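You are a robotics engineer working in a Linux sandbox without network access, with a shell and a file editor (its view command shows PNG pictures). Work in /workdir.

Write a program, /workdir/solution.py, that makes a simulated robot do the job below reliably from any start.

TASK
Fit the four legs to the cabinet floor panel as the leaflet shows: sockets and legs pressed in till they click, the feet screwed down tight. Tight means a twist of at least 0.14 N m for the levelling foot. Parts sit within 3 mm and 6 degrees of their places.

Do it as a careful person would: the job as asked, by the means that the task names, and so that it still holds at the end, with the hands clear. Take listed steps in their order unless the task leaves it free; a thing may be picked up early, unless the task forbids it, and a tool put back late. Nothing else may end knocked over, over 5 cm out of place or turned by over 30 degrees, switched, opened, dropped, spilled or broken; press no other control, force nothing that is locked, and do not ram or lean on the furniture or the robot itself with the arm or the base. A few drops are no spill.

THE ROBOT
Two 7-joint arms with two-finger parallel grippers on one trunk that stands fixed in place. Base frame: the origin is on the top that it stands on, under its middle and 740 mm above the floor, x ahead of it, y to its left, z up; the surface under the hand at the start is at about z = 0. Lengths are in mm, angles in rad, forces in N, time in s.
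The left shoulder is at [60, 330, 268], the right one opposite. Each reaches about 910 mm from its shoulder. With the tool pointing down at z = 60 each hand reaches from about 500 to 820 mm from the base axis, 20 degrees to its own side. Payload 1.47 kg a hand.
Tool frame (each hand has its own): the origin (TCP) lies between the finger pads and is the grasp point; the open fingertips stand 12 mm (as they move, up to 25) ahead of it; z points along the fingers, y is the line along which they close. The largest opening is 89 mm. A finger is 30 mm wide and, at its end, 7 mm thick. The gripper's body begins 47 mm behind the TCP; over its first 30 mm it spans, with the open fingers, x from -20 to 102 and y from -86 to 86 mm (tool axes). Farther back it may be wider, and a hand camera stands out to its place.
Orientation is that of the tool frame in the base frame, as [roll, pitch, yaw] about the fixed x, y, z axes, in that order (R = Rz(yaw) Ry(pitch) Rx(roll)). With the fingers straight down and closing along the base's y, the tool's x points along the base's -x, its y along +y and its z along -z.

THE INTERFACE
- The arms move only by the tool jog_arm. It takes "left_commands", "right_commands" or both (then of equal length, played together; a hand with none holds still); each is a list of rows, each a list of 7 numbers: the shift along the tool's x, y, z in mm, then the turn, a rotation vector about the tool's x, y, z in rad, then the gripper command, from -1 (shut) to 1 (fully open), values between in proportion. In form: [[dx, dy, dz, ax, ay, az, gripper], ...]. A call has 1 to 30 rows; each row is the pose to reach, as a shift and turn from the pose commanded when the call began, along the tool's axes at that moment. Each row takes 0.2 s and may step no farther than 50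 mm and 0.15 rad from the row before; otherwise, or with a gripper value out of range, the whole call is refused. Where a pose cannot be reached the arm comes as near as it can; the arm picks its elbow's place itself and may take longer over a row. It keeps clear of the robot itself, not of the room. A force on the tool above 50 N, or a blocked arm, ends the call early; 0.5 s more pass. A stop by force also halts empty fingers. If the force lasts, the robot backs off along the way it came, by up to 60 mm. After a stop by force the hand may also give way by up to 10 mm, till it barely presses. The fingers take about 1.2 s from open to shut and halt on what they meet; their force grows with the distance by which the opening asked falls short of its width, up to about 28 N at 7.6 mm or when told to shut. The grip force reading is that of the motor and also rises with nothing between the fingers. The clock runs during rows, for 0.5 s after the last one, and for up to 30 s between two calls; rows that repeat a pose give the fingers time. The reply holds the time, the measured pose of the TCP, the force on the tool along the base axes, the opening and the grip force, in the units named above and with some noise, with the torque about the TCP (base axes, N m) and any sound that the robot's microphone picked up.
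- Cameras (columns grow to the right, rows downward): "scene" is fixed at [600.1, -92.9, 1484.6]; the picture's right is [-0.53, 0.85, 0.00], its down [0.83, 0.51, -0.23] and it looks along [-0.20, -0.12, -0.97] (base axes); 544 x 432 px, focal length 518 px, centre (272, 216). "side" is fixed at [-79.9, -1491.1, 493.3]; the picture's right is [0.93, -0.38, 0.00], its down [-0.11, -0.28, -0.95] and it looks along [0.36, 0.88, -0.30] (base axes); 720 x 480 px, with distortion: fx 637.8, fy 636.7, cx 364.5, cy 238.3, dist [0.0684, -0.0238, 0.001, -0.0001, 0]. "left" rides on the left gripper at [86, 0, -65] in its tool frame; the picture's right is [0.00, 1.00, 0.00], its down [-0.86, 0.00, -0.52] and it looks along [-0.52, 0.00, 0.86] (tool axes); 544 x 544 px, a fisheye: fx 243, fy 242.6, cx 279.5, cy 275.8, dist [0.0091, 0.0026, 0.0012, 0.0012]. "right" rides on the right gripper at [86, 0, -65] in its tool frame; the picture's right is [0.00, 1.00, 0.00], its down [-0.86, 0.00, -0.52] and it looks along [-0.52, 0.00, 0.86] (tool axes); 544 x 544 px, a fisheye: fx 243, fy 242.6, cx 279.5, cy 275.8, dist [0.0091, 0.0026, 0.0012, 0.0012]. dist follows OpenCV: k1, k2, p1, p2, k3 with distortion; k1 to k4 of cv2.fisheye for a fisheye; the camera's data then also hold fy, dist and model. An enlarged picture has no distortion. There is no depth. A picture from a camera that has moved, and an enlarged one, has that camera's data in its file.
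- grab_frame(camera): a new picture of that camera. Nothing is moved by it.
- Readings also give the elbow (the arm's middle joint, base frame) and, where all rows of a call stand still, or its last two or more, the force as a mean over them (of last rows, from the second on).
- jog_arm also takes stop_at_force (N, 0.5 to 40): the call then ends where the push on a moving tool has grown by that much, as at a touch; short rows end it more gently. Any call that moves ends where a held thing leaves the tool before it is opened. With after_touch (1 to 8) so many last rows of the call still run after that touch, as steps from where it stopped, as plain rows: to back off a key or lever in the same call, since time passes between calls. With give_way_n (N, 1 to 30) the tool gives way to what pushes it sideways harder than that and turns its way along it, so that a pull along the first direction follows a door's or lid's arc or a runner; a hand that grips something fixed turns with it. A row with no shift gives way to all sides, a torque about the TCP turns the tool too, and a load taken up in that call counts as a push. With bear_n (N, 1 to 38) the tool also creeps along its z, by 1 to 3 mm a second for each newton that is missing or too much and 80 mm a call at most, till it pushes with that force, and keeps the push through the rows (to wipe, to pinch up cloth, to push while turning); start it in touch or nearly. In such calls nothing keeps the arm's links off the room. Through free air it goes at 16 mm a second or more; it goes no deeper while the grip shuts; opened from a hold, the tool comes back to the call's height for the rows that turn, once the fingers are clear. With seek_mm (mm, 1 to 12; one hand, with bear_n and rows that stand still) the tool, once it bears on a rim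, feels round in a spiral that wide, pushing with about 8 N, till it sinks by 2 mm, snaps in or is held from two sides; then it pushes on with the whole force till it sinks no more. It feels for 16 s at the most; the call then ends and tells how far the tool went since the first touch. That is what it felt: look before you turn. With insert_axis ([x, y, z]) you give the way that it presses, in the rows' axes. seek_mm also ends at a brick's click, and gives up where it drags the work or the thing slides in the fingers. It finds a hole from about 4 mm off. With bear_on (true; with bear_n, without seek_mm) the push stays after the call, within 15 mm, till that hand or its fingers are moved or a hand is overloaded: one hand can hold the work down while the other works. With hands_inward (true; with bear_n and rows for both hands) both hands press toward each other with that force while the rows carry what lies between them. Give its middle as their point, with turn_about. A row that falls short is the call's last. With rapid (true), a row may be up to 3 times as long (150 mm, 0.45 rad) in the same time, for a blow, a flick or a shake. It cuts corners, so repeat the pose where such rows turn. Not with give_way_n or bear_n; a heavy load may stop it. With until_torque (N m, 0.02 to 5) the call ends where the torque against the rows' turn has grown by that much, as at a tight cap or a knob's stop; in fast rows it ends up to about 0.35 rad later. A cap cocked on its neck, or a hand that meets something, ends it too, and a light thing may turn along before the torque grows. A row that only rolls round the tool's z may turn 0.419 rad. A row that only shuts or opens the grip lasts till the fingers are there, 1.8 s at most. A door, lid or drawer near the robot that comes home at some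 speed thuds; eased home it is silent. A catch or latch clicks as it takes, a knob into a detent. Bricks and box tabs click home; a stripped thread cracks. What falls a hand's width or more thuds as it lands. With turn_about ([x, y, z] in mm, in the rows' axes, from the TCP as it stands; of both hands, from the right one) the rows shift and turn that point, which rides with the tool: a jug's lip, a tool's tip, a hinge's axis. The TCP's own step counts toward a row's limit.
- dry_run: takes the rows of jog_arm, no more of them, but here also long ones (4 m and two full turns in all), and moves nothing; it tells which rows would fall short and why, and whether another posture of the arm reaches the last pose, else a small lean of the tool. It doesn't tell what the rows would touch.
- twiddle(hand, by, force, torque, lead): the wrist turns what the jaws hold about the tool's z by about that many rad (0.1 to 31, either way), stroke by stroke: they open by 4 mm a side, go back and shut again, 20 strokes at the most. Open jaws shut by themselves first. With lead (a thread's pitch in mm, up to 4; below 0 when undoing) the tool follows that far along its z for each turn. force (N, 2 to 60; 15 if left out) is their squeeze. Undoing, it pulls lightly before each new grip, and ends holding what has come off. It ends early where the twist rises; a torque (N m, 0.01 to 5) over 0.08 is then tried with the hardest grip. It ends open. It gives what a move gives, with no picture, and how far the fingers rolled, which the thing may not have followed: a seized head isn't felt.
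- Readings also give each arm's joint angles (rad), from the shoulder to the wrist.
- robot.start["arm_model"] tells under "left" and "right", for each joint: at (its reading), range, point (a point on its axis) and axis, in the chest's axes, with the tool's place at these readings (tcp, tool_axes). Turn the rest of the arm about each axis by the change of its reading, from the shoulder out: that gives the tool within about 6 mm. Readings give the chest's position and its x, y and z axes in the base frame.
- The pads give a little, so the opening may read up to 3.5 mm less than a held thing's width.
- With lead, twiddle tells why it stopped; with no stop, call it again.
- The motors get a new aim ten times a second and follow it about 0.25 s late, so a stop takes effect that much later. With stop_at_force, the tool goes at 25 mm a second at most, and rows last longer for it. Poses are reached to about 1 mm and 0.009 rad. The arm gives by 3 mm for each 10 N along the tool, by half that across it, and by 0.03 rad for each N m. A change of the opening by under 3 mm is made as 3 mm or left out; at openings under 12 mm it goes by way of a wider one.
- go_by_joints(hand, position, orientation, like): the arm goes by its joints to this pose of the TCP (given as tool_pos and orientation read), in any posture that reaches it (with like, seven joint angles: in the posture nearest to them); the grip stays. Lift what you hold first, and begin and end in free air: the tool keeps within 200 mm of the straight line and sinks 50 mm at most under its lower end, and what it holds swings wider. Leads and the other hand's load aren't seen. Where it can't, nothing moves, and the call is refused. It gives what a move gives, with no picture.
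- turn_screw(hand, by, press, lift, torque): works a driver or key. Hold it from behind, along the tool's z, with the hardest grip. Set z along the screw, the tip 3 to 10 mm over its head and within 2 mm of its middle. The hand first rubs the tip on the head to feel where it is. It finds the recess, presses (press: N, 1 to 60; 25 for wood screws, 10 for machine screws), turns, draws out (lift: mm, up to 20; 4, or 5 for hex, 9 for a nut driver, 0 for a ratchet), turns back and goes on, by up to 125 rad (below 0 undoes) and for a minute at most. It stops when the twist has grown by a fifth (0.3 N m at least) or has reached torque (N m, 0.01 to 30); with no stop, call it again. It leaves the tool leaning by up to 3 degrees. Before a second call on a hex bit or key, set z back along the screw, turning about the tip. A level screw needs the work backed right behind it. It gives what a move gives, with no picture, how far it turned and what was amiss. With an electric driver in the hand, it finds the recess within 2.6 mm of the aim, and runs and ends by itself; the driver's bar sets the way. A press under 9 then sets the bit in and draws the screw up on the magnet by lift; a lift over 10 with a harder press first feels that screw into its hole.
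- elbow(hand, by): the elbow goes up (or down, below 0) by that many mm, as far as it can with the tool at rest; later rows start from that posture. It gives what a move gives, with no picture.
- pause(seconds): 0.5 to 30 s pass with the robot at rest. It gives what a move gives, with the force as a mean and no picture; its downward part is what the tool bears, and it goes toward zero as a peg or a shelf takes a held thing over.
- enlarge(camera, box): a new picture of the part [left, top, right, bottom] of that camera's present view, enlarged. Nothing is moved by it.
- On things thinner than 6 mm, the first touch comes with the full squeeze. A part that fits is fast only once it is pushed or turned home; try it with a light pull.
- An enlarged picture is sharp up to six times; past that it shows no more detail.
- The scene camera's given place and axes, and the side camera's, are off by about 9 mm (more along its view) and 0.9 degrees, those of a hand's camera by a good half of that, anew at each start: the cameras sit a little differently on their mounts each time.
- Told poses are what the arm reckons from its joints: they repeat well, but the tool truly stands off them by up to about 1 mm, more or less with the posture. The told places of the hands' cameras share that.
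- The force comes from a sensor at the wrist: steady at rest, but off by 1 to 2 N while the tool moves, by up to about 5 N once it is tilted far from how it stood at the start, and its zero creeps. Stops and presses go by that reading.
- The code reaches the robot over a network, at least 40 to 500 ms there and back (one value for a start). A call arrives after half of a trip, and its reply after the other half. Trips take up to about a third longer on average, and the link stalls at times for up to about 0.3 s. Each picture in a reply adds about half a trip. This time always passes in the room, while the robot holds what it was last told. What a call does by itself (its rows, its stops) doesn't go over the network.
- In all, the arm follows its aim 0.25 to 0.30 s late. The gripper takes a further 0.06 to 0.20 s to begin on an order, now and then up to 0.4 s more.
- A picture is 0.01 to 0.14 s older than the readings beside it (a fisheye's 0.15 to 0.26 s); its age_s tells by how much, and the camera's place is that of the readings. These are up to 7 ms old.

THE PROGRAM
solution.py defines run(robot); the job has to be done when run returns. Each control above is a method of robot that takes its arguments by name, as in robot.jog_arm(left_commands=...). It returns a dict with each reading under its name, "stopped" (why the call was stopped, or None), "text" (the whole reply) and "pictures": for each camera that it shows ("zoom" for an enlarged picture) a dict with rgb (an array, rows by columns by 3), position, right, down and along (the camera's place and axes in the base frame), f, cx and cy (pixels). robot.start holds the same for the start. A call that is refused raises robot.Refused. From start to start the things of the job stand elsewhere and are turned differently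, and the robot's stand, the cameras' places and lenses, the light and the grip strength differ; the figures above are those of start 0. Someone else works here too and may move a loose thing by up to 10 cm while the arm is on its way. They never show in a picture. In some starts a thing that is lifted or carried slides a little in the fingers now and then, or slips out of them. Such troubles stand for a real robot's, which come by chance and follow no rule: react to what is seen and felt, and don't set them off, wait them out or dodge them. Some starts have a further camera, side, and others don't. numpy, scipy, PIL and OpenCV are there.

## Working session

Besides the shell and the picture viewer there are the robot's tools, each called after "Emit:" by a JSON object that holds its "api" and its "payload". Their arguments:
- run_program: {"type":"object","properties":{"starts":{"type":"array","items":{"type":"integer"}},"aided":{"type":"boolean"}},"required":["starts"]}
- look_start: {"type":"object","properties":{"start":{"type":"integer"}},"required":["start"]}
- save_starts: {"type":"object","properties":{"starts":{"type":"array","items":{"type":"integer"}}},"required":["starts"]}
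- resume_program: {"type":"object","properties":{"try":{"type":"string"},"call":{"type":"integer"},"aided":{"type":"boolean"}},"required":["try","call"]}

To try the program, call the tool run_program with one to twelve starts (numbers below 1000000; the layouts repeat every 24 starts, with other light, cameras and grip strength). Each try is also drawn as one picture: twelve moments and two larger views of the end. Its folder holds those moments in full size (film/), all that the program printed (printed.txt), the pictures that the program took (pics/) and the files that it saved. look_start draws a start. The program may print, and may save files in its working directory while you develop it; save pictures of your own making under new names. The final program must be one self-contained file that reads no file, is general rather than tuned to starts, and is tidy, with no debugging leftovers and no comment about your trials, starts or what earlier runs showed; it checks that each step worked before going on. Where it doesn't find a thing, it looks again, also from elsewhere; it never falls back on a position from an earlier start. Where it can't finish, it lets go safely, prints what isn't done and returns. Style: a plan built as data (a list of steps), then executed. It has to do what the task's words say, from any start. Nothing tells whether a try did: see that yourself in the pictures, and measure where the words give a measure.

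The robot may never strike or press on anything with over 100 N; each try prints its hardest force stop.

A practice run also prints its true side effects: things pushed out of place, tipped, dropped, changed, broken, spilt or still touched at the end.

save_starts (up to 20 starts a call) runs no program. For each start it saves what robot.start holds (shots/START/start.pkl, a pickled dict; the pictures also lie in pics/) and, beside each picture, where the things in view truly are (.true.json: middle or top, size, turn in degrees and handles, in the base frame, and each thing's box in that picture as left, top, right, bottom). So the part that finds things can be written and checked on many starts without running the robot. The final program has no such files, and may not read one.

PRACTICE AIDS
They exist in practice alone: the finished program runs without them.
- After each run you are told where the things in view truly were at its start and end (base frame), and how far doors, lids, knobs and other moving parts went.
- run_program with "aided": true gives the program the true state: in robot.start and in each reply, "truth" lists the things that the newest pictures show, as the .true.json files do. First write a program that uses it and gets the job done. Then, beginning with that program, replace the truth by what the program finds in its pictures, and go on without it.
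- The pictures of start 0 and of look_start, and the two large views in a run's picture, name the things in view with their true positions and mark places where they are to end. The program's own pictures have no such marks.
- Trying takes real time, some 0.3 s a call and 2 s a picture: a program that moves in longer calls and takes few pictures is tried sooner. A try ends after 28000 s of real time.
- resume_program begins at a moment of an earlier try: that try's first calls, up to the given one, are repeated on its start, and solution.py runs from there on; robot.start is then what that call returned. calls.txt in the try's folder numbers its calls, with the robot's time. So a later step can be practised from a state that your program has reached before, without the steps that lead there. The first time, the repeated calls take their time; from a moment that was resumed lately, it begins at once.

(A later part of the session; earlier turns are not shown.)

```bash
cd /workdir; cat src/50_rig.py src/60_job.py
```

```text
# -------------------------------------------------------------- the controls

class Rig:
    """The robot's controls, in terms of poses."""

    def __init__(self, robot):
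        self.robot = robot
        self.readings = dict(robot.start)
        self.openings = {hand: OPEN for hand in HANDS}
        # Where the hand camera's told place puts the tool, against the tool's own reading.
        self.offsets = {hand: np.zeros(3) for hand in HANDS}
        self.clicks = 0

    def call(self, name, **arguments):
        try:
            reply = getattr(self.robot, name)(**arguments)
        except self.robot.Refused as refusal:
            raise Setback(f'{name} was refused: {refusal}') from None
        self.readings.update(reply)
        self.clicks += len(re.findall('snap|click', str(reply.get('heard', ''))))
        return reply

    def joints(self, hand):
        return np.array(self.readings[f'{hand}_joint angles'], float)

    def width(self, hand):
        return self.readings[f'{hand}_gripper_width']

    def pose(self, hand):
        turn = Rotation.from_euler('xyz', self.readings[f'{hand}_orientation']).as_rotvec()
        return pose_of(self.readings[f'{hand}_tool_pos'] + self.offsets[hand], turn)

    def picture(self, camera):
        """A picture taken with the arms at rest."""
        self.call('pause', seconds=0.5)
        picture = self.call('grab_frame', camera=camera)['pictures'][camera]
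        if camera in HANDS:
            self.offsets[camera] += picture['position'] - (self.pose(camera) @ CAMERA)[:3, 3]
        return picture

    def jog(self, hand, steps, **options):
        rows = [[*map(float, step), 2 * float(self.openings[hand]) / OPEN - 1] for step in steps]
        return self.call('jog_arm', **{f'{hand}_commands': rows}, **options)

    def move(self, hand, goal, stride=30.0, **options):
        """Go straight to a pose."""
        way = inverse(self.pose(hand)) @ goal
        step = np.append(way[:3, 3], turn_of(way))
        count = min(int(max(length(step[:3]) / stride, length(step[3:]) / 0.12)) + 1, 30)
        return self.jog(hand, np.outer(np.arange(1, count + 1) / count, step), **options)

    def shift(self, hand, shift, **options):
        return self.move(hand, shifted(self.pose(hand), shift), **options)

    def roll(self, hand, last_joint):
        """Turn the hand about its own axis till the last joint reads so."""
        turn = (last_joint - self.joints(hand)[6]) * MIRROR[hand][1]
        count = int(abs(turn) / 0.3) + 1
        return self.jog(hand, np.outer(np.arange(1, count + 1) / count, (0, 0, 0, 0, 0, turn)))

    def grip(self, hand, opening):
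        self.openings[hand] = opening
        return self.jog(hand, np.zeros((1, 6)))

    def bear(self, hand, force, rows=3, **options):
        """Press straight down."""
        down = [float(value) for value in -self.pose(hand)[2, :3]]
        return self.jog(hand, np.zeros((rows, 6)), bear_n=force, insert_axis=down, **options)

    def go(self, hand, joints):
        """Go to a posture by the joints; a way that is refused is gone in shorter steps."""
        pose, start = tool_pose(hand, joints), self.joints(hand)
        try:
            return self.call('go_by_joints', hand=hand, position=pose[:3, 3].tolist(), like=joints.tolist(),
                             orientation=Rotation.from_matrix(pose[:3, :3]).as_euler('xyz').tolist())
        except Setback:
            if np.abs(joints - start).max() < 0.25:
                return self.move(hand, pose)
        reply = self.go(hand, (start + joints) / 2)
        stuck = np.abs(joints - self.joints(hand)).max() > 0.8 * np.abs(joints - start).max()
        return reply if reply['stopped'] or stuck else self.go(hand, joints)


# ------------------------------------------------------------------- the job

NEAR = 340.0        # a part that was seen from nearer than this can be taken
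TOUCH = 5.0         # N
PUSH = 38.0         # N
MOST_TURN = 32.0    # a foot is tight after about three turns
Load = namedtuple('Load', 'hand part grasp')


def overlap(one, other):
    """Whether two sightings are of the same part, because they take up the same room."""
    a, b = (part_spheres(part.shape, part.pose) for part in (one, other))
    return (length(a[:, None, :3] - b[:, :3]) < 0.7 * (a[:, 3:] + b[:, 3])).any()


class Job:
    """The steps of the plan. Each checks its result, and raises Setback if it is wanting."""

    def __init__(self, robot):
        self.rig, self.scene = Rig(robot), Scene()
        self.planner = Planner(self.scene, self.rig)
        self.mounts = {camera: np.zeros(6) for camera in (*HANDS, 'scene')}
        self.load = None
        self.seen = np.zeros(GRID.shape[:2], bool)
        self.doubts = []
        self.early_views = [self.view(camera, robot.start['pictures'][camera]) for camera in self.mounts]

    # Looking

    def body(self, hand):
        if self.load and self.load.hand == hand:
            return Body(hand, self.rig.width(hand), part_spheres(self.load.part.shape, self.load.grasp.pose))
        return Body(hand, self.rig.width(hand))

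    def view(self, camera, picture):
        spheres = [self.body(hand).spheres(self.rig.joints(hand)) for hand in HANDS]
        spheres += [beads(start, end, radius) for start, end, radius in fixed_cylinders() if end[2] > 20]
        return View(camera, picture, np.concatenate(spheres), self.mounts[camera])

    def close_view(self, hand, picture):
        """A view of what is right before a hand, where only that hand can be in the way."""
        spheres = hand_spheres(round(self.rig.width(hand)))
        return View(hand, picture, np.c_[apply(self.rig.pose(hand), spheres[:, :3]), spheres[:, 3]], self.mounts[hand])

    def look(self, camera):
        return self.view(camera, self.rig.picture(camera))

    def map_room(self):
        scene, views = self.scene, self.early_views
        scene.bench = find_bench(views)
        scene.panel = find_panel(views, scene.inset(scene.bench, BENCH, at_height(GRID, 0)) > 100)
        scene.leaflet, scene.bench = find_leaflet(views, scene)

    def follow_panel(self, view):
        """Bring the panel's pose up to date; tells whether this view shows it well."""
        scene = self.scene
        view.hide(view.hull(scene.leaflet_corners()))
        panel, support, hits = refine_panel(view, scene, scene.panel, (12, 6, 3, 2))
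        if support < 0.45 and hits > 50 * support:
            guess = find_panel([view, self.look('scene')], length(GRID - scene.panel[:2, 3]) < 160)
            guess = guess @ flat_pose(0, 0, np.pi * round((yaw_of(scene.panel) - yaw_of(guess)) / np.pi))
            panel, support, hits = refine_panel(view, scene, guess, (24, 14, 6, 3, 2))
        if support < 0.45 or hits < 45:
            return False
        scene.panel = panel
        return True

    def notice(self, view):
        """Bring the list of loose parts up to date."""
        scene, eye = self.scene, view.pose[:3, 3]
        finder = PartFinder(view, scene)
        cells = at_height(GRID, 20)
        shown = view.sample(finder.known, view.project(cells)) & (length(cells - eye) < 0.8 * SIGHT)
        self.seen |= shown
        scene.loose = [part for part in scene.loose
                       if length(part.middle - eye) > max(part.distance, 0.8 * SIGHT) or not finder.is_gone(part)]
        scene.clutter += [xy for xy in finder.clutter() if all(length(xy - old) > 40 for old in scene.clutter)]
        for xy in scene.clutter:
            finder.explain(CLUTTER, flat_pose(*xy, 0))
        parts, doubts = finder.search(SIGHT)
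        for part in parts:
            same = [old for old in scene.loose if overlap(old, part)]
            if all(part.distance < max(old.distance, NEAR) for old in same):
                part.failures = max((old.failures for old in same), default=0)
                scene.loose = [old for old in scene.loose if old not in same] + [part]
        self.doubts += doubts
        return parts

    def observe(self, hand):
        view = self.look(hand)
        self.follow_panel(view)
        return self.notice(view)

    def visit(self, point, heights=(170, 240)):
        """Look at a place with the hand that gets there best; tells whether one does."""
        stations = [(self.planner.viewpoint(hand, point, heights), hand) for hand in HANDS]
        stations = [(station.cost + 0.5 * self.is_parked(hand), station, hand) for station, hand in stations if station]
        if not stations:
            return False
        _, station, hand = min(stations, key=lambda option: option[0])
        self.go_empty(hand, station.low)
        self.observe(hand)
        return True

    def unseen_place(self):
        """The middle of the largest stretch of bench that has not been looked at, or None."""
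        scene, cells = self.scene, at_height(GRID, 0)
        possible = (scene.inset(scene.bench, BENCH, cells) > 40) & (scene.inset(scene.leaflet, LEAFLET, cells) < 0)
        reach = np.minimum(*(length(GRID - shoulder(hand)[:2]) for hand in HANDS))
        possible &= (reach > 70) & (reach < 950) & (length(GRID) > 60)
        unseen = cv2.erode((possible & ~self.seen).astype(np.float32), disc(1))
        amount = cv2.GaussianBlur(unseen, (0, 0), 7) * unseen * np.exp(-length(cells - scene.panel[:3, 3]) / 400)
        return cells.reshape(-1, 3)[np.argmax(amount)] if amount.any() else None

    def lacking(self, kind):
        """How many more parts of a kind there have to be."""
        return (sum(kind not in fitted for fitted in self.scene.fitted)
                - sum(part.kind == kind and part.distance < 0.8 * SIGHT for part in self.scene.loose))

    def search(self, kinds):
        """Look round till all the parts of these kinds are known."""
        scene, visited = self.scene, []
        for _ in range(16):
            if all(self.lacking(kind) <= 0 for kind in kinds):
                return
            known = [part.middle for part in scene.loose if part.distance < 0.8 * SIGHT]
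            leads = [part.middle for part in scene.loose if part.distance >= 0.8 * SIGHT]
            leads += [doubt for doubt in self.doubts if all(length(doubt - place) > 60 for place in known)]
            leads = [lead for lead in leads if all(length(lead - place) > 70 for place in visited)]
            place = leads[0] if leads else self.unseen_place()
            if place is None:
                break
            visited.append(place)
            self.seen |= length(GRID - place[:2]) < 50
            self.visit(place)
        self.seen[:] = False
        self.doubts = []

    # Moving

    def confirm(self, hand, reply):
        """Make sure that a move through free air went through, and that the load is still in the hand."""
        if reply['stopped']:
            self.rig.call('pause', seconds=1.0)
        self.confirm_load(hand)
        if reply['stopped']:
            raise Setback(f"the {hand} arm stopped: {reply['stopped']}")

    def confirm_load(self, hand):
        if self.load and self.load.hand == hand and self.rig.width(hand) < self.load.grasp.width - 8:
            kind, self.load = self.load.part.kind, None
            self.seen[:] = False
            self.doubts = [self.rig.pose(hand)[:3, 3] * (1, 1, 0)]
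            raise Setback(f'a {kind} has slipped out of the {hand} hand')

    def travel(self, hand, goal):
        """Go to a posture by a clear way, which is planned anew where the arm strays from it."""
        rig, body = self.rig, self.body(hand)

        def stray(posture):
            return length(body.centres(rig.joints(hand)) - body.centres(posture))

        for _ in range(6):
            if stray(goal).max() < 6:
                return
            route = self.planner.route(body, goal)
            for stop in [stop for a, b in zip(route, route[1:]) for stop in pieces(hand, a, b)]:
                self.confirm(hand, rig.go(hand, stop))
                if stray(stop).max() > 60:
                    break
            if stray(goal)[body.link == 7].max() < 15 and stray(goal).max() < 150:
                return
        self.planner.barred[hand].append(goal)
        raise Setback(f'the {hand} arm does not take up the posture asked for')

    def is_parked(self, hand):
        return np.abs(self.rig.joints(hand) - self.planner.parking[hand]).max() < 0.3

    def park(self, hand):
        if not self.is_parked(hand):
            self.travel(hand, self.planner.parking[hand])

    def go_empty(self, hand, goal):
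        """Bring a hand to a posture and open it, with the other one out of its way."""
        self.park(OTHER[hand])
        self.travel(hand, goal)
        if self.rig.openings[hand] < OPEN:
            self.rig.grip(hand, OPEN)

    def release(self, hand):
        if self.load:
            self.load = None
            self.rig.grip(hand, min(self.rig.width(hand) + 16, OPEN))

    def let_go(self, hand, back):
        self.release(hand)
        # After a press the commanded pose lies deep in the work, so the first row has to be long.
        self.confirm(hand, self.rig.shift(hand, back, stride=48))

    # Handling

    def sight(self, hand, pick, planned):
        """See a part afresh from above it, and from elsewhere too if that view is not clear."""
        scene = self.scene

        def sighting():
            part = next((part for part in scene.loose if overlap(part, planned)), None)
            if not part:
                raise Setback(f'the {planned.kind} is not where it was')
            return part

        self.go_empty(hand, pick.high)
        planned.distance = np.inf
        self.observe(hand)
        if sighting().distance > NEAR:
            self.visit(sighting().middle, (130, 180))
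            if planned in scene.loose:
                scene.loose.remove(planned)
            if sighting().distance > NEAR * (1 + planned.failures / 2):
                raise Setback(f'the {planned.kind} is not clearly seen')
            self.go_empty(hand, pick.high)
        return sighting()

    def take(self, transfer):
        rig, scene, planner = self.rig, self.scene, self.planner
        hand, planned, grasp, pick = transfer.hand, transfer.part, transfer.grasp, transfer.pick
        planned.failures += 1
        part = self.sight(hand, pick, planned)
        change = part.pose @ inverse(planned.pose)
        goal = change @ pick.pose
        if (part.kind != planned.kind or length(part.middle - planned.middle) > 25 or length(turn_of(change)) > 0.3
                or planner.hand_gaps([goal], [pick.back], (grasp.width, transfer.opening),
                                     planner.solids(hand, skip_part=part)).min() < 0):
            part.failures -= 0.5
            raise Setback(f'the {part.kind} has to be taken in another way')
        rig.openings[hand] = transfer.opening
        rig.move(hand, shifted(goal, 0.6 * pick.back), stride=10)
        if rig.move(hand, goal, stop_at_force=TOUCH + 1)['stopped']:
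            rig.move(hand, shifted(goal, pick.back))
            raise Setback(f'the hand met something on its way to the {part.kind}')
        held = inverse(rig.pose(hand)) @ part.pose
        rig.grip(hand, 0.0)
        if abs(rig.width(hand) - grasp.width) > 4.5:
            rig.grip(hand, max(transfer.opening, rig.width(hand)))
            rig.shift(hand, pick.back)
            raise Setback(f'the fingers did not close on the {part.kind}')
        # The fingers centre the part between them.
        held = pose_of((held[0, 3], 0, held[2, 3]), (0, np.arctan2(held[0, 2], held[2, 2]), 0))
        scene.loose.remove(part)
        self.load = Load(hand, part, grasp._replace(pose=held))
        self.confirm(hand, rig.shift(hand, pick.back, stride=20))

    def put_down(self, place):
        rig, (hand, part, grasp) = self.rig, self.load
        self.travel(hand, place.high)
        rig.move(hand, shifted(place.pose, -4 * UP), stop_at_force=TOUCH)
        self.confirm_load(hand)
        part.pose = place.pose @ grasp.pose
        part.rest = int(np.argmin(np.abs(np.sin(RESTS[part.kind]) - part.pose[2, 2])))
        part.distance = 1.2 * NEAR
        self.scene.loose.append(part)
        self.let_go(hand, place.back)

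    def check_hold(self, picture):
        """See how the load sits between the fingers."""
        hand, part, grasp = self.load
        self.confirm_load(hand)
        view = self.close_view(hand, picture)
        held, support, hits = refine_hold(view, part.shape, grasp.pose)
        if part.kind == 'leg':
            end_for_end = pose_of(part.shape[-1][1] * UP, (0, np.pi, 0))
            turned, turned_support, turned_hits = refine_hold(view, part.shape, grasp.pose @ end_for_end)
            if turned_support > support + 0.15 and turned_hits > 15:
                self.load = Load(hand, part, grasp._replace(pose=turned))
                raise Setback('the leg is held the wrong way round')
        if support > 0.45 and hits > 15:
            self.load = Load(hand, part, grasp._replace(pose=held))

    def aim(self, hole):
        """Look at hole and load; returns the tool's pose that holds the part upright there, its end at height 0."""
        rig, hand = self.rig, self.load.hand
        picture = rig.picture(hand)
        self.check_hold(picture)
        if not self.follow_panel(self.view(hand, picture)):
            raise Setback('the panel is not where it was')
        pose = rig.pose(hand) @ self.load.grasp.pose
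        lean = np.cross(pose[:3, 2], UP)
        pose = pose_of(turn=lean / np.sinc(np.arcsin(length(lean)) / np.pi)) @ pose
        pose[:3, 3] = self.scene.hole_pose(hole)[:3, 3]
        return pose @ inverse(self.load.grasp.pose)

    def insert(self, place, hole):
        """Lower the load into a hole, feeling for it where need be."""
        rig, (hand, part, _) = self.rig, self.load
        entry = ENTRY[part.kind]

        def depth():
            self.confirm_load(hand)
            return entry - (rig.pose(hand) @ self.load.grasp.pose)[2, 3]

        for _ in range(4):
            self.travel(hand, place.high)
            goal = self.aim(hole)
            if length(goal[:2, 3] - place.pose[:2, 3]) < 20 and length(turn_of(inverse(goal) @ place.pose)) < 0.2:
                rig.move(hand, shifted(goal, (entry + 35) * UP), stride=10)
                if not rig.move(hand, shifted(goal, (entry + 5) * UP), stop_at_force=TOUCH)['stopped']:
                    rig.move(hand, shifted(goal, (entry + 4) * UP))
                    rig.move(hand, shifted(goal, (SEAT[part.kind] - 3) * UP), stride=3, stop_at_force=TOUCH)
                if -4 < depth() < 5:
                    rig.bear(hand, 10, rows=8)
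                if -4 < depth() < 5:
                    rig.bear(hand, 10 if part.kind == 'foot' else PUSH, seek_mm=5)
                if depth() > 5:
                    return
                self.confirm(hand, rig.shift(hand, 50 * UP, stride=48))
            place = self.planner.hole_station(hand, part.kind, hole, self.load.grasp)
            if not place:
                break
        raise Setback(f'the {part.kind} does not go into hole {hole + 1}')

    def press(self, hand, clicks):
        """Press down till there is a further click; tells whether there was."""
        for _ in range(2):
            if self.rig.clicks == clicks:
                self.rig.bear(hand, PUSH, rows=15)
        return self.rig.clicks > clicks

    def screw(self, hand, hole):
        """Turn the foot between the fingers stroke by stroke; tells whether it got tight."""
        rig = self.rig
        start, stroke = self.planner.stroke(hand, hole, rig.joints(hand))
        self.release(hand)
        for _ in range(int(MOST_TURN / max(stroke, 0.7))):
            self.confirm(hand, rig.roll(hand, start))
            reply = rig.call('twiddle', hand=hand, by=max(stroke, 0.3), force=20, torque=TIGHT, lead=THREAD_PITCH)
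            rig.openings[hand] = rig.width(hand)
            if reply['stopped']:
                return 'rose to the torque' in reply['stopped']
        return False

    def fasten_again(self, kind, hole):
        """Press a part that stands in its hole home from above, or screw it down."""
        rig, planner = self.rig, self.planner
        grasp = grasp_of(Part(kind, 0, np.eye(4)), 0.0)
        places = [(planner.hole_station(hand, kind, hole, grasp), hand) for hand in HANDS]
        if not any(place for place, _ in places):
            raise Setback(f'no hand reaches hole {hole + 1} from above')
        place, hand = min((option for option in places if option[0]), key=lambda option: option[0].cost)
        self.go_empty(hand, place.high)
        rig.shift(hand, 35 * UP)
        if not self.follow_panel(self.look(hand)):
            raise Setback('the panel is not where it was')
        goal = place.pose.copy()
        goal[:2, 3] = self.scene.hole_pose(hole)[:2, 3]
        rig.openings[hand] = {'socket': 30.0, 'leg': 13.0, 'foot': OPEN}[kind]
        rig.move(hand, shifted(goal, place.back), stride=5)
        rig.move(hand, shifted(goal, 4 * UP), stop_at_force=TOUCH)
        return hand, self.screw(hand, hole) if kind == 'foot' else self.press(hand, rig.clicks)

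    def inspect(self, hand, kind, hole):
        """Look at a part that was just put into a hole; returns how far it stands over its seat, or None if unclear."""
        scene = self.scene
        self.rig.grip(hand, OPEN)
        picture = self.rig.picture(hand)
        view = self.view(hand, picture)
        self.follow_panel(view)
        error, support = seat_error(self.close_view(hand, picture), scene, hole)
        scene.fitted[hole].remove(kind)
        if support > 0.5 or not PartFinder(view, scene).is_gone(Part(kind, 0, scene.hole_pose(hole, SEAT[kind]))):
            scene.fitted[hole].append(kind)
        self.notice(view)
        if kind not in scene.fitted[hole]:
            raise Setback(f'the {kind} has not stayed in hole {hole + 1}')
        return error if support > 0.5 else None

    # The steps

    def survey(self):
        """Turn each hand once round to find the bench, the leaflet and the panel; then park the arms."""
        rig, planner = self.rig, self.planner
        self.map_room()
        for hand in HANDS:
            rise = planner.rise_to_turn(hand)
            if rise is not None:
                self.confirm(hand, rig.shift(hand, rise * UP))
                for last_joint in np.array([2.35, 0.8, -0.8, -2.35]) * np.copysign(1, rig.joints(hand)[6]):
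                    self.confirm(hand, rig.roll(hand, last_joint))
                    self.early_views.append(self.look(hand))
        self.map_room()
        planner.choose_parking()
        for hand in sorted(HANDS, key=lambda hand: -length(rig.pose(hand)[:3, 3] - shoulder(OTHER[hand]))):
            self.park(hand)
        self.early_views.append(self.look('scene'))
        self.map_room()

    def calibrate(self, hand):
        """Find how a hand's camera sits on its mount, by looking at the panel from all sides."""
        scene = self.scene
        holes = apply(scene.panel, HOLES)
        middle, nearest = holes.mean(0), holes[np.argmin(length(holes - shoulder(hand)))]
        target = middle + (nearest - middle) * np.clip((length((middle - shoulder(hand))[:2]) - 430) / 200, 0, 1)
        views = []
        for quarter, heights in enumerate(((150, 190), (220, 260)) * 2):
            station = self.planner.viewpoint(hand, target, heights, quarter * np.pi / 2 + np.array([-0.3, 0, 0.3]))
            if station:
                self.go_empty(hand, station.low)
                views.append(self.look(hand))
                views[-1].hide(views[-1].hull(scene.leaflet_corners()))
        if not views:
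            raise Setback(f'the {hand} hand does not get to see the panel')
        mount, panel, support, hits = calibrate(views, scene)
        if support < 0.55 or hits < 120:
            self.early_views = self.early_views[-8:] + views + [self.look('scene')]
            self.map_room()
            raise Setback(f'the {hand} camera does not find the edges of the panel')
        self.mounts[hand], scene.panel = mount, panel
        self.early_views += views
        for view in self.early_views:
            view.mount(self.mounts[view.camera])
        scene.leaflet = find_leaflet(self.early_views, scene)[0]

    def find_parts(self):
        while self.early_views:
            view = self.early_views.pop()
            if view.camera in HANDS:
                view.hide(view.hull(self.scene.leaflet_corners()))
                self.notice(view)
        self.search(SHAPES)

    def fit(self, kind, hole):
        """Bring a part to a hole, make it fast, and see that it sits at its height."""
        rig, scene = self.rig, self.scene
        again = kind in scene.fitted[hole]
        if again:
            hand, fast = self.fasten_again(kind, hole)
        else:
            for _ in range(4):
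                self.search([kind])
                transfer = self.planner.transfer(kind, hole)
                self.take(transfer)
                if transfer.spot is None:
                    break
                self.put_down(transfer.place)
            else:
                raise Setback(f'no {kind} has come to lie handy')
            hand, clicks = transfer.hand, rig.clicks
            self.insert(transfer.place, hole)
            scene.fitted[hole].append(kind)
            fast = self.screw(hand, hole) if kind == 'foot' else self.press(hand, clicks)
        self.let_go(hand, 95 * UP)
        error = self.inspect(hand, kind, hole)
        if error is not None and error > 2.5:
            raise Setback(f'the {kind} stands {error:.0f} mm over its seat in hole {hole + 1}')
        # A part that was home already gives no second click.
        if not fast and not (again and kind != 'foot' and error is not None and error < 1.5):
            raise Setback(f'the {kind} in hole {hole + 1} is not fast')

    def clear_hands(self):
        for hand in sorted(HANDS, key=self.is_parked):
            self.park(hand)

    def recover(self):
        """After a setback, put down whatever is in the hand."""
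        if self.load:
            hand, part, grasp = self.load
            for point, rest in itertools.product(self.planner.spots(part, [hand]), dict.fromkeys((0, part.rest))):
                for spot in self.planner.resting_options(part.kind, rest, point):
                    place = self.planner.put_station(hand, part, grasp, spot)
                    if place:
                        return self.put_down(place)
            raise Setback(f'there is no place for the {part.kind}')


Step = namedtuple('Step', 'text action arguments')
PLAN = [
    Step('find the panel', Job.survey, ()),
    *(Step(f'calibrate the {hand} camera', Job.calibrate, (hand,)) for hand in HANDS),
    Step('find the parts', Job.find_parts, ()),
    *(Step(f'press in socket {hole + 1}', Job.fit, ('socket', hole)) for hole in range(len(HOLES))),
    *(Step(f'press in leg {hole + 1}', Job.fit, ('leg', hole)) for hole in range(len(HOLES))),
    *(Step(f'screw down foot {hole + 1}', Job.fit, ('foot', hole)) for hole in range(len(HOLES))),
    Step('take the hands away', Job.clear_hands, ()),
]
ATTEMPTS = 8


def carry_out(job, step):
    """Try a step till it works; tells whether it did."""
    for _ in range(ATTEMPTS):
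        try:
            job.recover()
            step.action(job, *step.arguments)
            return True
        except Setback as setback:
            print(f'{step.text}: {setback}')
    return False


def run(robot):
    job = Job(robot)
    for number, step in enumerate(PLAN):
        if not carry_out(job, step):
            print('Not done:', '; '.join(step.text for step in PLAN[number:]))
            return
        print('Done:', step.text)
```

```bash
cd /workdir; cat src/30_parts.py src/90_dev.py; cat t_plan.py replay.py dg.py lg.sh edit.py
```

```text
# ----------------------------------------------------------- the loose parts

SIGHT = 680.0       # parts are looked for up to this far from a hand camera
Fit = namedtuple('Fit', 'score area part')


class PartFinder:
    """Explains the patches of one hand-camera view that are neither wood nor panel."""

    def __init__(self, view, scene):
        self.view, self.scene = view, scene
        pixels = np.stack(np.meshgrid(*(np.arange(0.5, size, 2) for size in view.size[::-1])), -1)
        self.places = cv2.resize(view.ground(pixels, PANEL[2]).astype(np.float32), view.size[::-1])
        on_panel = scene.inset(scene.panel, PANEL, self.places) > 3
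        on_bench = scene.inset(scene.bench, BENCH, self.places) > 35
        self.range = length(self.places - view.pose[:3, 3])
        dark = view.grey < 0.42 * view.level
        bluish = (view.tint < -0.085) & (view.grey < 1.05 * view.level)
        neutral = (view.tint < WOOD_TINT / 2) & (view.grey < 1.1 * view.level)
        white = cv2.dilate(view.grey * (on_panel & view.clear), np.ones((81, 81), np.uint8))
        patch = np.where(on_panel, dark | bluish | (view.grey < 0.5 * white), neutral | (dark & (view.tint * view.grey < 0.11 * view.level)))
        corners = np.array(list(itertools.product(*((-size / 2 - 3, size / 2 + 3) for size in PANEL[:2]), (0, PANEL[2]))))
        panel_side = view.hull(apply(scene.panel, corners)) & ~on_panel
        doubtful = (panel_side | ~on_bench) & ~(bluish & on_bench) & (view.grey > 0.25 * view.level)
        self.known = view.clear & ~doubtful & (self.range < SIGHT + 150)
        self.patch = cv2.morphologyEx((patch & self.known).astype(np.uint8), cv2.MORPH_OPEN, disc(1)) > 0
        self.yellow = (view.tint > 1.0) & (view.rgb[..., 1] > 0.6 * view.rgb[..., RED]) & self.known & on_bench
        self.yellow &= view.rgb[..., RED] > 0.7 * view.level
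        for hole in range(len(HOLES)):
            self.explain(scene.stack(hole) or ((PANEL[2] - 1, PANEL[2], HOLE_RADIUS + 2),), scene.hole_pose(hole))

    def cover(self, shape, pose):
        return fill(np.zeros(self.view.size, np.uint8), silhouette(self.view, shape, self.view.to_camera @ pose))

    def explain(self, shape, pose):
        self.known &= cv2.dilate(self.cover(shape, pose), disc(2)) == 0

    def shares(self, part):
        """How much of a part's image is in plain view, how much of that is patch, and how much around it."""
        cover = self.cover(part.shape, part.pose)
        x, y, width, height = cv2.boundingRect(cover)
        margin = max(2, min(width, height) // 7)
        window = np.s_[max(y - 2 * margin, 0):y + height + 2 * margin, max(x - 2 * margin, 0):x + width + 2 * margin]
        cover, known, patch = cover[window], self.known[window], self.patch[window]
        inside = (cv2.erode(cover, disc(1)) > 0) & known
        around = (cv2.dilate(cover, disc(margin + 1)) > cv2.dilate(cover, disc(1))) & known
        if inside.sum() < 40:
            return 0, 0, 1, inside, window
        whole = cv2.contourArea(cv2.convexHull(np.concatenate(
            silhouette(self.view, part.shape, self.view.to_camera @ part.pose))))
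        return (cover & known).sum() / whole, patch[inside].mean(), patch[around].sum() / (around.sum() + 1), inside, window

    def refine(self, kind, rest, xy, yaw):
        """Fit one guess to the edges and judge it."""
        view, shape = self.view, SHAPES[kind]
        floor = self.scene.floor((*xy, 0))
        start = resting_pose(kind, rest, (0, 0), yaw, floor)
        distance = length((*xy, floor) - view.pose[:3, 3])
        scale = view.focal[0] / distance
        values, support, hits = fit_edges(
            [view], lambda view, relative: part_outline(view, shape, relative),
            lambda view, values: view.to_camera @ flat_pose(*(xy + values[:2]), values[2]) @ start,
            (15, 15, 0.3 if abs(start[2, 2]) < 0.99 else 1e-6), [round(2 + size * scale) for size in (7, 5, 3, 2, 0)])
        part = Part(kind, rest, flat_pose(*(xy + values[:2]), values[2]) @ start, distance)
        shown, filled, spill, inside, window = self.shares(part)
        if shown < 0.45 or filled < 0.7 or hits < 12 or self.yellow[window][inside].mean() > 0.01:
            return Fit(0, 0, part)
        brightness = np.percentile(view.grey[window][inside], 75) / view.level
        wrong_colour = max(0.58 - brightness, 0) if kind == 'foot' else max(brightness - 0.55, 0)
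        score = support * min(filled + 0.1, 1) - 0.5 * spill - 3 * wrong_colour - 0.06 * (rest > 0)
        part.distance = distance / min(shown + 0.15, 1) ** 2 / np.clip(score + 0.4, 0.5, 1)
        return Fit(score, inside.sum(), part)

    def guesses(self, seed, rests):
        """For each kind of rest, the place and heading near a pixel that best cover the patch."""
        view = self.view
        reach = int(min(115 * view.focal[0] / self.range[seed[1], seed[0]], 220)) + 4
        zoom = min(36 / reach, 1)
        size = round(2 * reach * zoom)
        warp = np.array([[zoom, 0, (reach - seed[0]) * zoom], [0, zoom, (reach - seed[1]) * zoom]])
        evidence = cv2.warpAffine(self.known * (2 * self.patch.astype(np.float32) - 1), warp, (size, size))
        floor = self.scene.floor(self.places[seed[1], seed[0]])
        found = []
        for kind, rest in rests:
            options = []
            standing = abs(np.sin(RESTS[kind][rest])) > 0.99
            for yaw in [0] if standing else np.arange(19) * 2 * np.pi / 19:
                middle = Part(kind, rest, resting_pose(kind, rest, (0, 0), yaw, floor)).middle
                pose = resting_pose(kind, rest, view.ground(seed, middle[2])[:2], yaw, floor)
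                polygons = [(polygon - seed + reach) * zoom
                            for polygon in silhouette(view, SHAPES[kind], view.to_camera @ pose)]
                cover = fill(np.zeros((size, size), np.uint8), polygons)
                x, y, width, height = cv2.boundingRect(cover)
                if min(width, height) < 2:
                    continue
                cover = cover[y:y + height, x:x + width].astype(np.float32)
                gain = cv2.matchTemplate(evidence, cover, cv2.TM_CCORR)
                # The seed has to stay inside the part.
                rows, columns = size // 2 - np.array(np.nonzero(cover))
                valid = (rows >= 0) & (columns >= 0) & (rows < gain.shape[0]) & (columns < gain.shape[1])
                if valid.any():
                    rows, columns = rows[valid], columns[valid]
                    best = np.argmax(gain[rows, columns])
                    pixel = seed + np.array([columns[best] - x, rows[best] - y]) / zoom
                    options.append((gain[rows[best], columns[best]], yaw, view.ground(pixel, middle[2])[:2]))
            if options:
                gain, yaw, xy = max(options, key=lambda option: option[0])
                found += [(gain, kind, rest, xy, yaw + flip) for flip in ([0] if standing else [0, np.pi])]
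        most = max((guess[0] for guess in found), default=0)
        return [guess[1:] for guess in found if guess[0] > 0.5 * most]

    def identify(self, seed):
        fits = [self.refine(*guess) for guess in self.guesses(seed, [(kind, 0) for kind in RESTS])]
        if max((fit.score for fit in fits), default=0) < 0.75:
            unusual = [(kind, rest) for kind in RESTS for rest in range(1, len(RESTS[kind]))]
            fits += [self.refine(*guess) for guess in self.guesses(seed, unusual)]
        largest = max((fit.area for fit in fits), default=0)
        rated = sorted(((fit.score + 0.3 * fit.area / largest, fit.part) for fit in fits if fit.score > 0.3),
                       key=lambda option: -option[0])
        if not rated:
            return None
        rating, part = rated[0]
        rival = max((score for score, other in rated
                     if other.kind != part.kind or other.pose[:3, 2] @ part.pose[:3, 2] < 0.8), default=0)
        part.distance /= min(0.5 + 5 * (rating - rival), 1)
        return part

    def search(self, sight):
        """The parts in view, and the places of patches that no part explains."""
        parts, doubts = [], []
        tried = self.range > sight
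        for _ in range(20):
            thickness = cv2.distanceTransform((self.patch & self.known).astype(np.uint8), cv2.DIST_L2, 3)
            thickness *= (thickness > 2.5) * ~tried * self.range / self.view.focal[0]
            seed = np.array(cv2.minMaxLoc(thickness)[3])
            if thickness.max() < 10:
                break
            part = self.identify(seed)
            if part:
                parts.append(part)
                self.explain(part.shape, part.pose)
            else:
                doubts.append(self.places[seed[1], seed[0]])
                tried |= length(self.places - doubts[-1]) < 35
        return parts, doubts

    def is_gone(self, part):
        shown, filled = self.shares(part)[:2]
        return shown > 0.5 and filled < 0.4

    def clutter(self):
        """Places of the black and yellow things that are no part of the job."""
        count, _, stats, centres = cv2.connectedComponentsWithStats(self.yellow.astype(np.uint8))
        return [self.view.ground(centres[i], 45)[:2] for i in range(1, count) if stats[i, cv2.CC_STAT_AREA] > 15]


# ---- development logging only
import time as _time
np.set_printoptions(suppress=True, linewidth=220, precision=2)
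_T0 = _time.time()
_N = [0, 0]
_KIND = {'corner socket': 'socket', 'threaded leg': 'leg', 'levelling foot': 'foot'}
_TRUTH = [None]
_call = Rig.call
def _logged(self, name, **k):
    t = _time.time(); _N[0] += 1
    hand = k.get('hand') or ('left' if 'left_commands' in k else 'right' if 'right_commands' in k else None)
    try:
        r = _call(self, name, **k)
    except Setback as e:
        print(f'  #{_N[0]} {name} REFUSED', e, k); raise
    if 'truth' in r: _TRUTH[0] = r['truth']
    if name == 'grab_frame':
        _N[1] += 1; print(f'  #{_N[0]} pic {_N[1]} {k["camera"]}')
    elif hand:
        o = {a: b for a, b in k.items() if a in ('stop_at_force', 'bear_n', 'seek_mm', 'by', 'torque')}
        p = self.pose(hand)
        line = f'  #{_N[0]} t{r["t"]:.0f} {name[:3]} {hand[0]} {p[:3,3].round(1)} tilt{np.degrees(np.arccos(np.clip(-p[2,2],-1,1))):.0f} w{self.width(hand)} F{r[hand+"_force"]} {o or ""}'
        if name == 'twiddle': line += f' q{self.joints(hand)}'
        if name == 'go_by_joints':
            line += f' q{self.joints(hand)} dq{np.abs(self.joints(hand)-k["like"]).max():.2f} dp{length(p[:3,3]-k["position"]):.1f}'
        for key in r:
            if key in ('heard', 'fingers rolled', 'strokes') or 'since the first' in key: line += f' {key[-14:]}={r[key]}'
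        if r['stopped']: line += ' STOP ' + str(r['stopped'])[:130].replace('the force on the tool changed by as much as was asked', 'touch').split('; the commanded')[0]
        print(line)
    elif r.get('heard'): print('  heard', r['heard'])
    return r
Rig.call = _logged
def _wrap(owner, name, show):
    f = owner[name] if isinstance(owner, dict) else getattr(owner, name)
    def g(*a, **k):
        t = _time.time(); r = f(*a, **k); s = show(r, *a, **k)
        if s: print(f'    {name} ({_time.time()-t:.1f}s)', s)
        return r
    if isinstance(owner, dict): owner[name] = g
    else: setattr(owner, name, g)
def _flat(p): return f'({p[0,3]:.1f},{p[1,3]:.1f},{np.degrees(yaw_of(p)):.1f})'
def _part(p):
    s = f'{p.kind[0]}{p.rest}({p.middle[0]:.0f},{p.middle[1]:.0f}' + ('' if p.standing else f',{np.degrees(yaw_of(p.pose)):.0f}') + f')r{p.distance:.0f}'
    things = [t for t in _TRUTH[0] or [] if t['name'] in _KIND]
    if things:
        t = min(things, key=lambda t: length(p.middle[:2] - t['centre'][:2]))
        s += f'e{length(p.middle[:2] - t["centre"][:2]):.1f}' + ('' if _KIND[t['name']] == p.kind else '!!')
    return s
_G = globals()
_wrap(Job, 'map_room', lambda r, j: f'bench{_flat(j.scene.bench)} panel{_flat(j.scene.panel)} leaflet{_flat(j.scene.leaflet)}')
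_wrap(_G, 'calibrate', lambda r, v, s: f'{len(v)} views mount {r[0][:3]} {np.degrees(r[0][3:])} panel{_flat(r[1])} sup {r[2]:.2f} hits {r[3]:.0f}')
_wrap(_G, 'refine_panel', lambda r, v, s, p, sp: f'{_flat(r[0])} moved {length(apply(r[0],HOLES)-apply(p,HOLES)).max():.1f} sup {r[1]:.2f} hits {r[2]:.0f}')
_wrap(_G, 'refine_hold', lambda r, v, s, h: f'end {h[:3,3]} d {r[0][:3,3]-h[:3,3]} tilt {np.degrees(turn_of(r[0]@inverse(h))[1]):.1f} sup {r[1]:.2f} hits {r[2]:.0f}')
_wrap(_G, 'seat_error', lambda r, *a: f'{r[0]:.1f} sup {r[1]:.2f}')
_wrap(Job, 'notice', lambda r, j, v: ' '.join(map(_part, r)) + f' | loose {"".join(sorted(p.kind[0] for p in j.scene.loose))} doubts {len(j.doubts)}')
_wrap(Planner, 'stroke', lambda r, p, h, k, j: f'{r[0]:.1f} {r[1]:.1f}' if (j == p.rig.joints(h)).all() else '')
_wrap(Job, 'visit', lambda r, j, p, *a: f'{p.round()} {r}')
_wrap(Planner, 'transfer', lambda r, p, k, h: f'{r.hand} {_part(r.part)} angle {np.degrees(r.grasp.angle):.0f} open {r.opening} cost {r.cost:.1f} hole {p.scene.hole_pose(h)[:2,3]} spot {None if r.spot is None else r.spot[:3,3]}')
_carry = carry_out
def carry_out(job, step):
    print(f'== {step.text} (call {_N[0]}, real {_time.time()-_T0:.0f}s)')
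    return _carry(job, step)

import pickle as _pickle
_REC = []
_pic = Rig.picture
def _picture(self, camera):
    p = _pic(self, camera); j = _JOB[0]; sc = j.scene
    _REC.append(dict(n=_N[1], call=_N[0], camera=camera, picture={k: v for k, v in p.items() if k != 'rgb'}, truth=_TRUTH[0],
        readings={k: v for k, v in self.readings.items() if k.startswith(('left_', 'right_'))}, offsets={h: self.offsets[h].copy() for h in HANDS}, mounts=dict(j.mounts),
        bench=sc.bench, leaflet=sc.leaflet, panel=sc.panel, fitted=[list(f) for f in sc.fitted], clutter=list(sc.clutter),
        loose=[(q.kind, q.rest, q.pose, q.distance) for q in sc.loose],
        load=j.load and (j.load.hand, j.load.part.kind, tuple(j.load.grasp))))
    _pickle.dump(_REC, open('rec.pkl', 'wb'))
    return p
Rig.picture = _picture
_JOB = []
_init = Job.__init__
def _job(self, robot):
    _JOB.append(self); _init(self, robot)
Job.__init__ = _job
from build import source
exec(source())
from truth import *
import time,pickle,sys
W=pickle.load(open('worlds.pkl','rb'))
KIND={'corner socket':'socket','threaded leg':'leg','levelling foot':'foot'}
class FakeRig:
    def __init__(s,st): s.q={h:np.array(st[h+'_joint angles']) for h in HANDS}
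    def joints(s,h): return s.q[h]
def true_scene(i):
    sc=Scene();sc.bench,sc.leaflet,sc.panel=W[i if i else 24]
    seen={}
    for k in (i,i+24):
      if k<40:
        for t in truth(k):
            if not any(n==t['name'] and length(np.subtract(c,t['centre']))<20 for n,c in seen): seen[(t['name'],tuple(t['centre']))]=t
    for t in seen.values():
        x,y=t['centre'][:2];a=np.radians(t['yaw'])
        if t['name'] in KIND: sc.loose.append(Part(KIND[t['name']],0,resting_pose(KIND[t['name']],0,(x,y),a,0)))
        elif 'panel' in t['name']: sc.panel=flat_pose(x,y,a)
        elif 'leaflet' in t['name']: sc.leaflet=flat_pose(x,y,a+np.pi*round((yaw_of(sc.leaflet)-a)/np.pi))
    return sc
def simulate(i,verbose=False):
    sc=true_scene(i);rig=FakeRig(start(i));P=Planner(sc,rig);P.choose_parking();out=[];t0=time.time();npc=0;tv=[0,0]
    for h in HANDS: rig.q[h]=P.parking[h]
    def go(body,q):
        nonlocal npc
        r=P.route(body,q);npc+=sum(len(pieces(body.hand,a,b)) for a,b in zip(r,r[1:]));tv[0]+=np.abs(np.diff(r,axis=0)).sum(0)@LEVERS/1000;tv[1]+=np.abs(r[0]-r[-1])@LEVERS/1000;assert np.allclose(r[-1],q);rig.q[body.hand]=q
    for kind in SHAPES:
        for hole in range(4):
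            if not any(p.kind==kind for p in sc.loose): out.append('NONE');sc.fitted[hole].append(kind);continue
            try:
              for _ in range(4):
                t=time.time();T=P.transfer(kind,hole);h=T.hand
                out.append(f"{kind[0]}{h[0].upper()}{np.degrees(T.grasp.angle):.0f}{'*' if T.spot is not None else ''}({T.cost:.1f})")
                if verbose: print(out[-1],T.part.middle.round(),T.opening,T.pick.low.round(2),T.place.low.round(2),'%.1f'%(time.time()-t))
                if length(rig.q[OTHER[h]]-P.parking[OTHER[h]])>.1: go(Body(OTHER[h]),P.parking[OTHER[h]])
                go(Body(h),T.pick.high);sc.loose.remove(T.part)
                go(Body(h,T.grasp.width,part_spheres(T.part.shape,T.grasp.pose)),T.place.high)
                if T.spot is None: break
                sc.loose.append(Part(kind,int(np.argmin(np.abs(np.sin(RESTS[kind])-T.spot[2,2]))),T.spot))
            except Setback as e: out.append('FAIL '+str(e))
            sc.fitted[hole].append(kind)
    print(i,'%.0fs'%(time.time()-t0),npc,'%.0f/%.0f'%tuple(tv),[round(P.parking[h][0],1).item() for h in HANDS],' '.join(out),flush=True)
if __name__=='__main__':
    print(np.round(CAMERA,3)) if len(sys.argv)<3 else 0
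    for i in map(int,sys.argv[1:]): simulate(i,len(sys.argv)<3)
import sys,glob,pickle,os
import numpy as np
from PIL import Image
import build, mm
np.set_printoptions(suppress=True, linewidth=200, precision=2)
S={}
exec(build.source(),S)
globals().update({k:v for k,v in S.items() if not k.startswith('__')})
class FakeRobot:
    start={}
    class Refused(Exception): pass
def load(run):
    run=glob.glob(f'runs/{run}*')[0]
    rec=pickle.load(open(glob.glob(run+'/**/rec.pkl',recursive=True)[0],'rb'))
    return run,rec,mm.pics(run)
def job_at(r,P):
    j=Job.__new__(Job)
    j.rig=Rig(FakeRobot()); j.rig.readings=dict(r['readings']); j.rig.offsets=r['offsets']
    j.scene=sc=Scene(); sc.bench,sc.leaflet,sc.panel,sc.fitted,sc.clutter=r['bench'],r['leaflet'],r['panel'],r['fitted'],list(r['clutter'])
    sc.loose=[Part(*q) for q in r['loose']]
    j.mounts=r['mounts']; j.load=None
    if r['load']:
        h,k,g=r['load']; j.load=Load(h,Part(k,0,np.eye(4)),Grasp(*g))
    j.seen=np.zeros(GRID.shape[:2],bool); j.doubts=[]
    pic=dict(r['picture']); pic['rgb']=np.array(Image.open(P[r['n']-1]).convert('RGB'))
    return j,pic
if __name__=='__main__':
    run,rec,P=load(sys.argv[1])
    for n in sys.argv[2:]:
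        r=[x for x in rec if x['n']==int(n)][0]
        j,pic=job_at(r,P)
        v=j.view(r['camera'],pic); j.follow_panel(v)
        f0=PartFinder.refine
        def ref(self,*a):
            f=f0(self,*a); s=self.shares(f.part)
            print('   ',a[0],a[1],np.round(a[2]),round(np.degrees(a[3])),'->',f.part.middle.round(),f'score {f.score:.2f} area {f.area} shown {s[0]:.2f} filled {s[1]:.2f} spill {s[2]:.2f}')
            return f
        PartFinder.refine=ref
        print(n,'level',v.level,'clutter',j.scene.clutter)
        print([(p.kind,p.rest,p.middle.round()) for p in j.notice(v)],j.doubts)
        PartFinder.refine=f0
        F=PartFinder(v,j.scene)
        im=pic['rgb'].copy(); im[~F.known]//=3; im[F.patch]=(255,0,0)
        Image.fromarray(im).save('m2.png')
import sys,glob,re
for a in sys.argv[1:]:
  for run in sorted(glob.glob(f'runs/{a}*')):
    L=open(run+'/printed.txt').read().split('\n'); out=[]; seat=[]; last=None; call=''
    for l in L:
        m=re.match(r'  (#\d+) ',l)
        if m: call=m.group(1)
        if 'seat_error' in l: seat.append('/'.join(l.split()[2::2]))
        elif l and not l.startswith((' ','==','Done')):
            if l!=last: out.append(f'{call} {l[:150]}')
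            last=l
        elif 'REFUSED' in l: out.append(l[:130])
        elif 'STOP' in l and 'touch' not in l and 'rose to the torque' not in l: out.append(re.sub(r' q\[.*?\]','',l)[:260])
        elif 'seek_mm' in l: out.append(l[:170])
        elif 'heard' in l and 'heard=snap' not in l: out.append(re.sub(r' q\[.*?\]','',l)[:200])
        elif 'refine_hold' in l:
            m=re.search(r' d \[(.*?)\] tilt (\S+) sup (\S+)',l); d=[float(x) for x in m.group(1).split()]
            if float(m.group(3))>0.45 and (max(map(abs,d))>3 or abs(float(m.group(2)))>3): out.append(call+l[:150])
    n=sum('Done' in l for l in L); v=sum('visit' in l for l in L); b=sum("'bear_n': 10}" in l for l in L); sp=sum('spot [' in l for l in L)
    print(f'## {run[5:]} done {n}/17 {call} visits {v} stops {sp} softbear {b} seat',' '.join(seat))
    for o in out[:25]: print('   ',o)
#!/bin/bash
# lg.sh run from to
awk -v a="$2" -v b="$3" '{ if (match($0,/^  #[0-9]+ /)) n=substr($0,4,RLENGTH-4)+0; if (n>=a && n<=b) print }' runs/$1*/printed.txt | grep -v "refine_panel" | sed 's/ q\[[^]]*\] dq/ dq/; s/the force on the tool/F/' | cut -c1-${4:-200}
def sub(p,*pairs):
    p='/workdir/src/'+p
    s=open(p).read()
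    for a,b in pairs:
        assert s.count(a)==1,(p,a,s.count(a))
        s=s.replace(a,b)
    open(p,'w').write(s)
def between(p,a,b,new):
    p='/workdir/src/'+p
    s=open(p).read()
    assert s.count(a)==1,(a,s.count(a))
    i=s.index(a); j=s.index(b,i+1)
    open(p,'w').write(s[:i]+new+s[j:])
```

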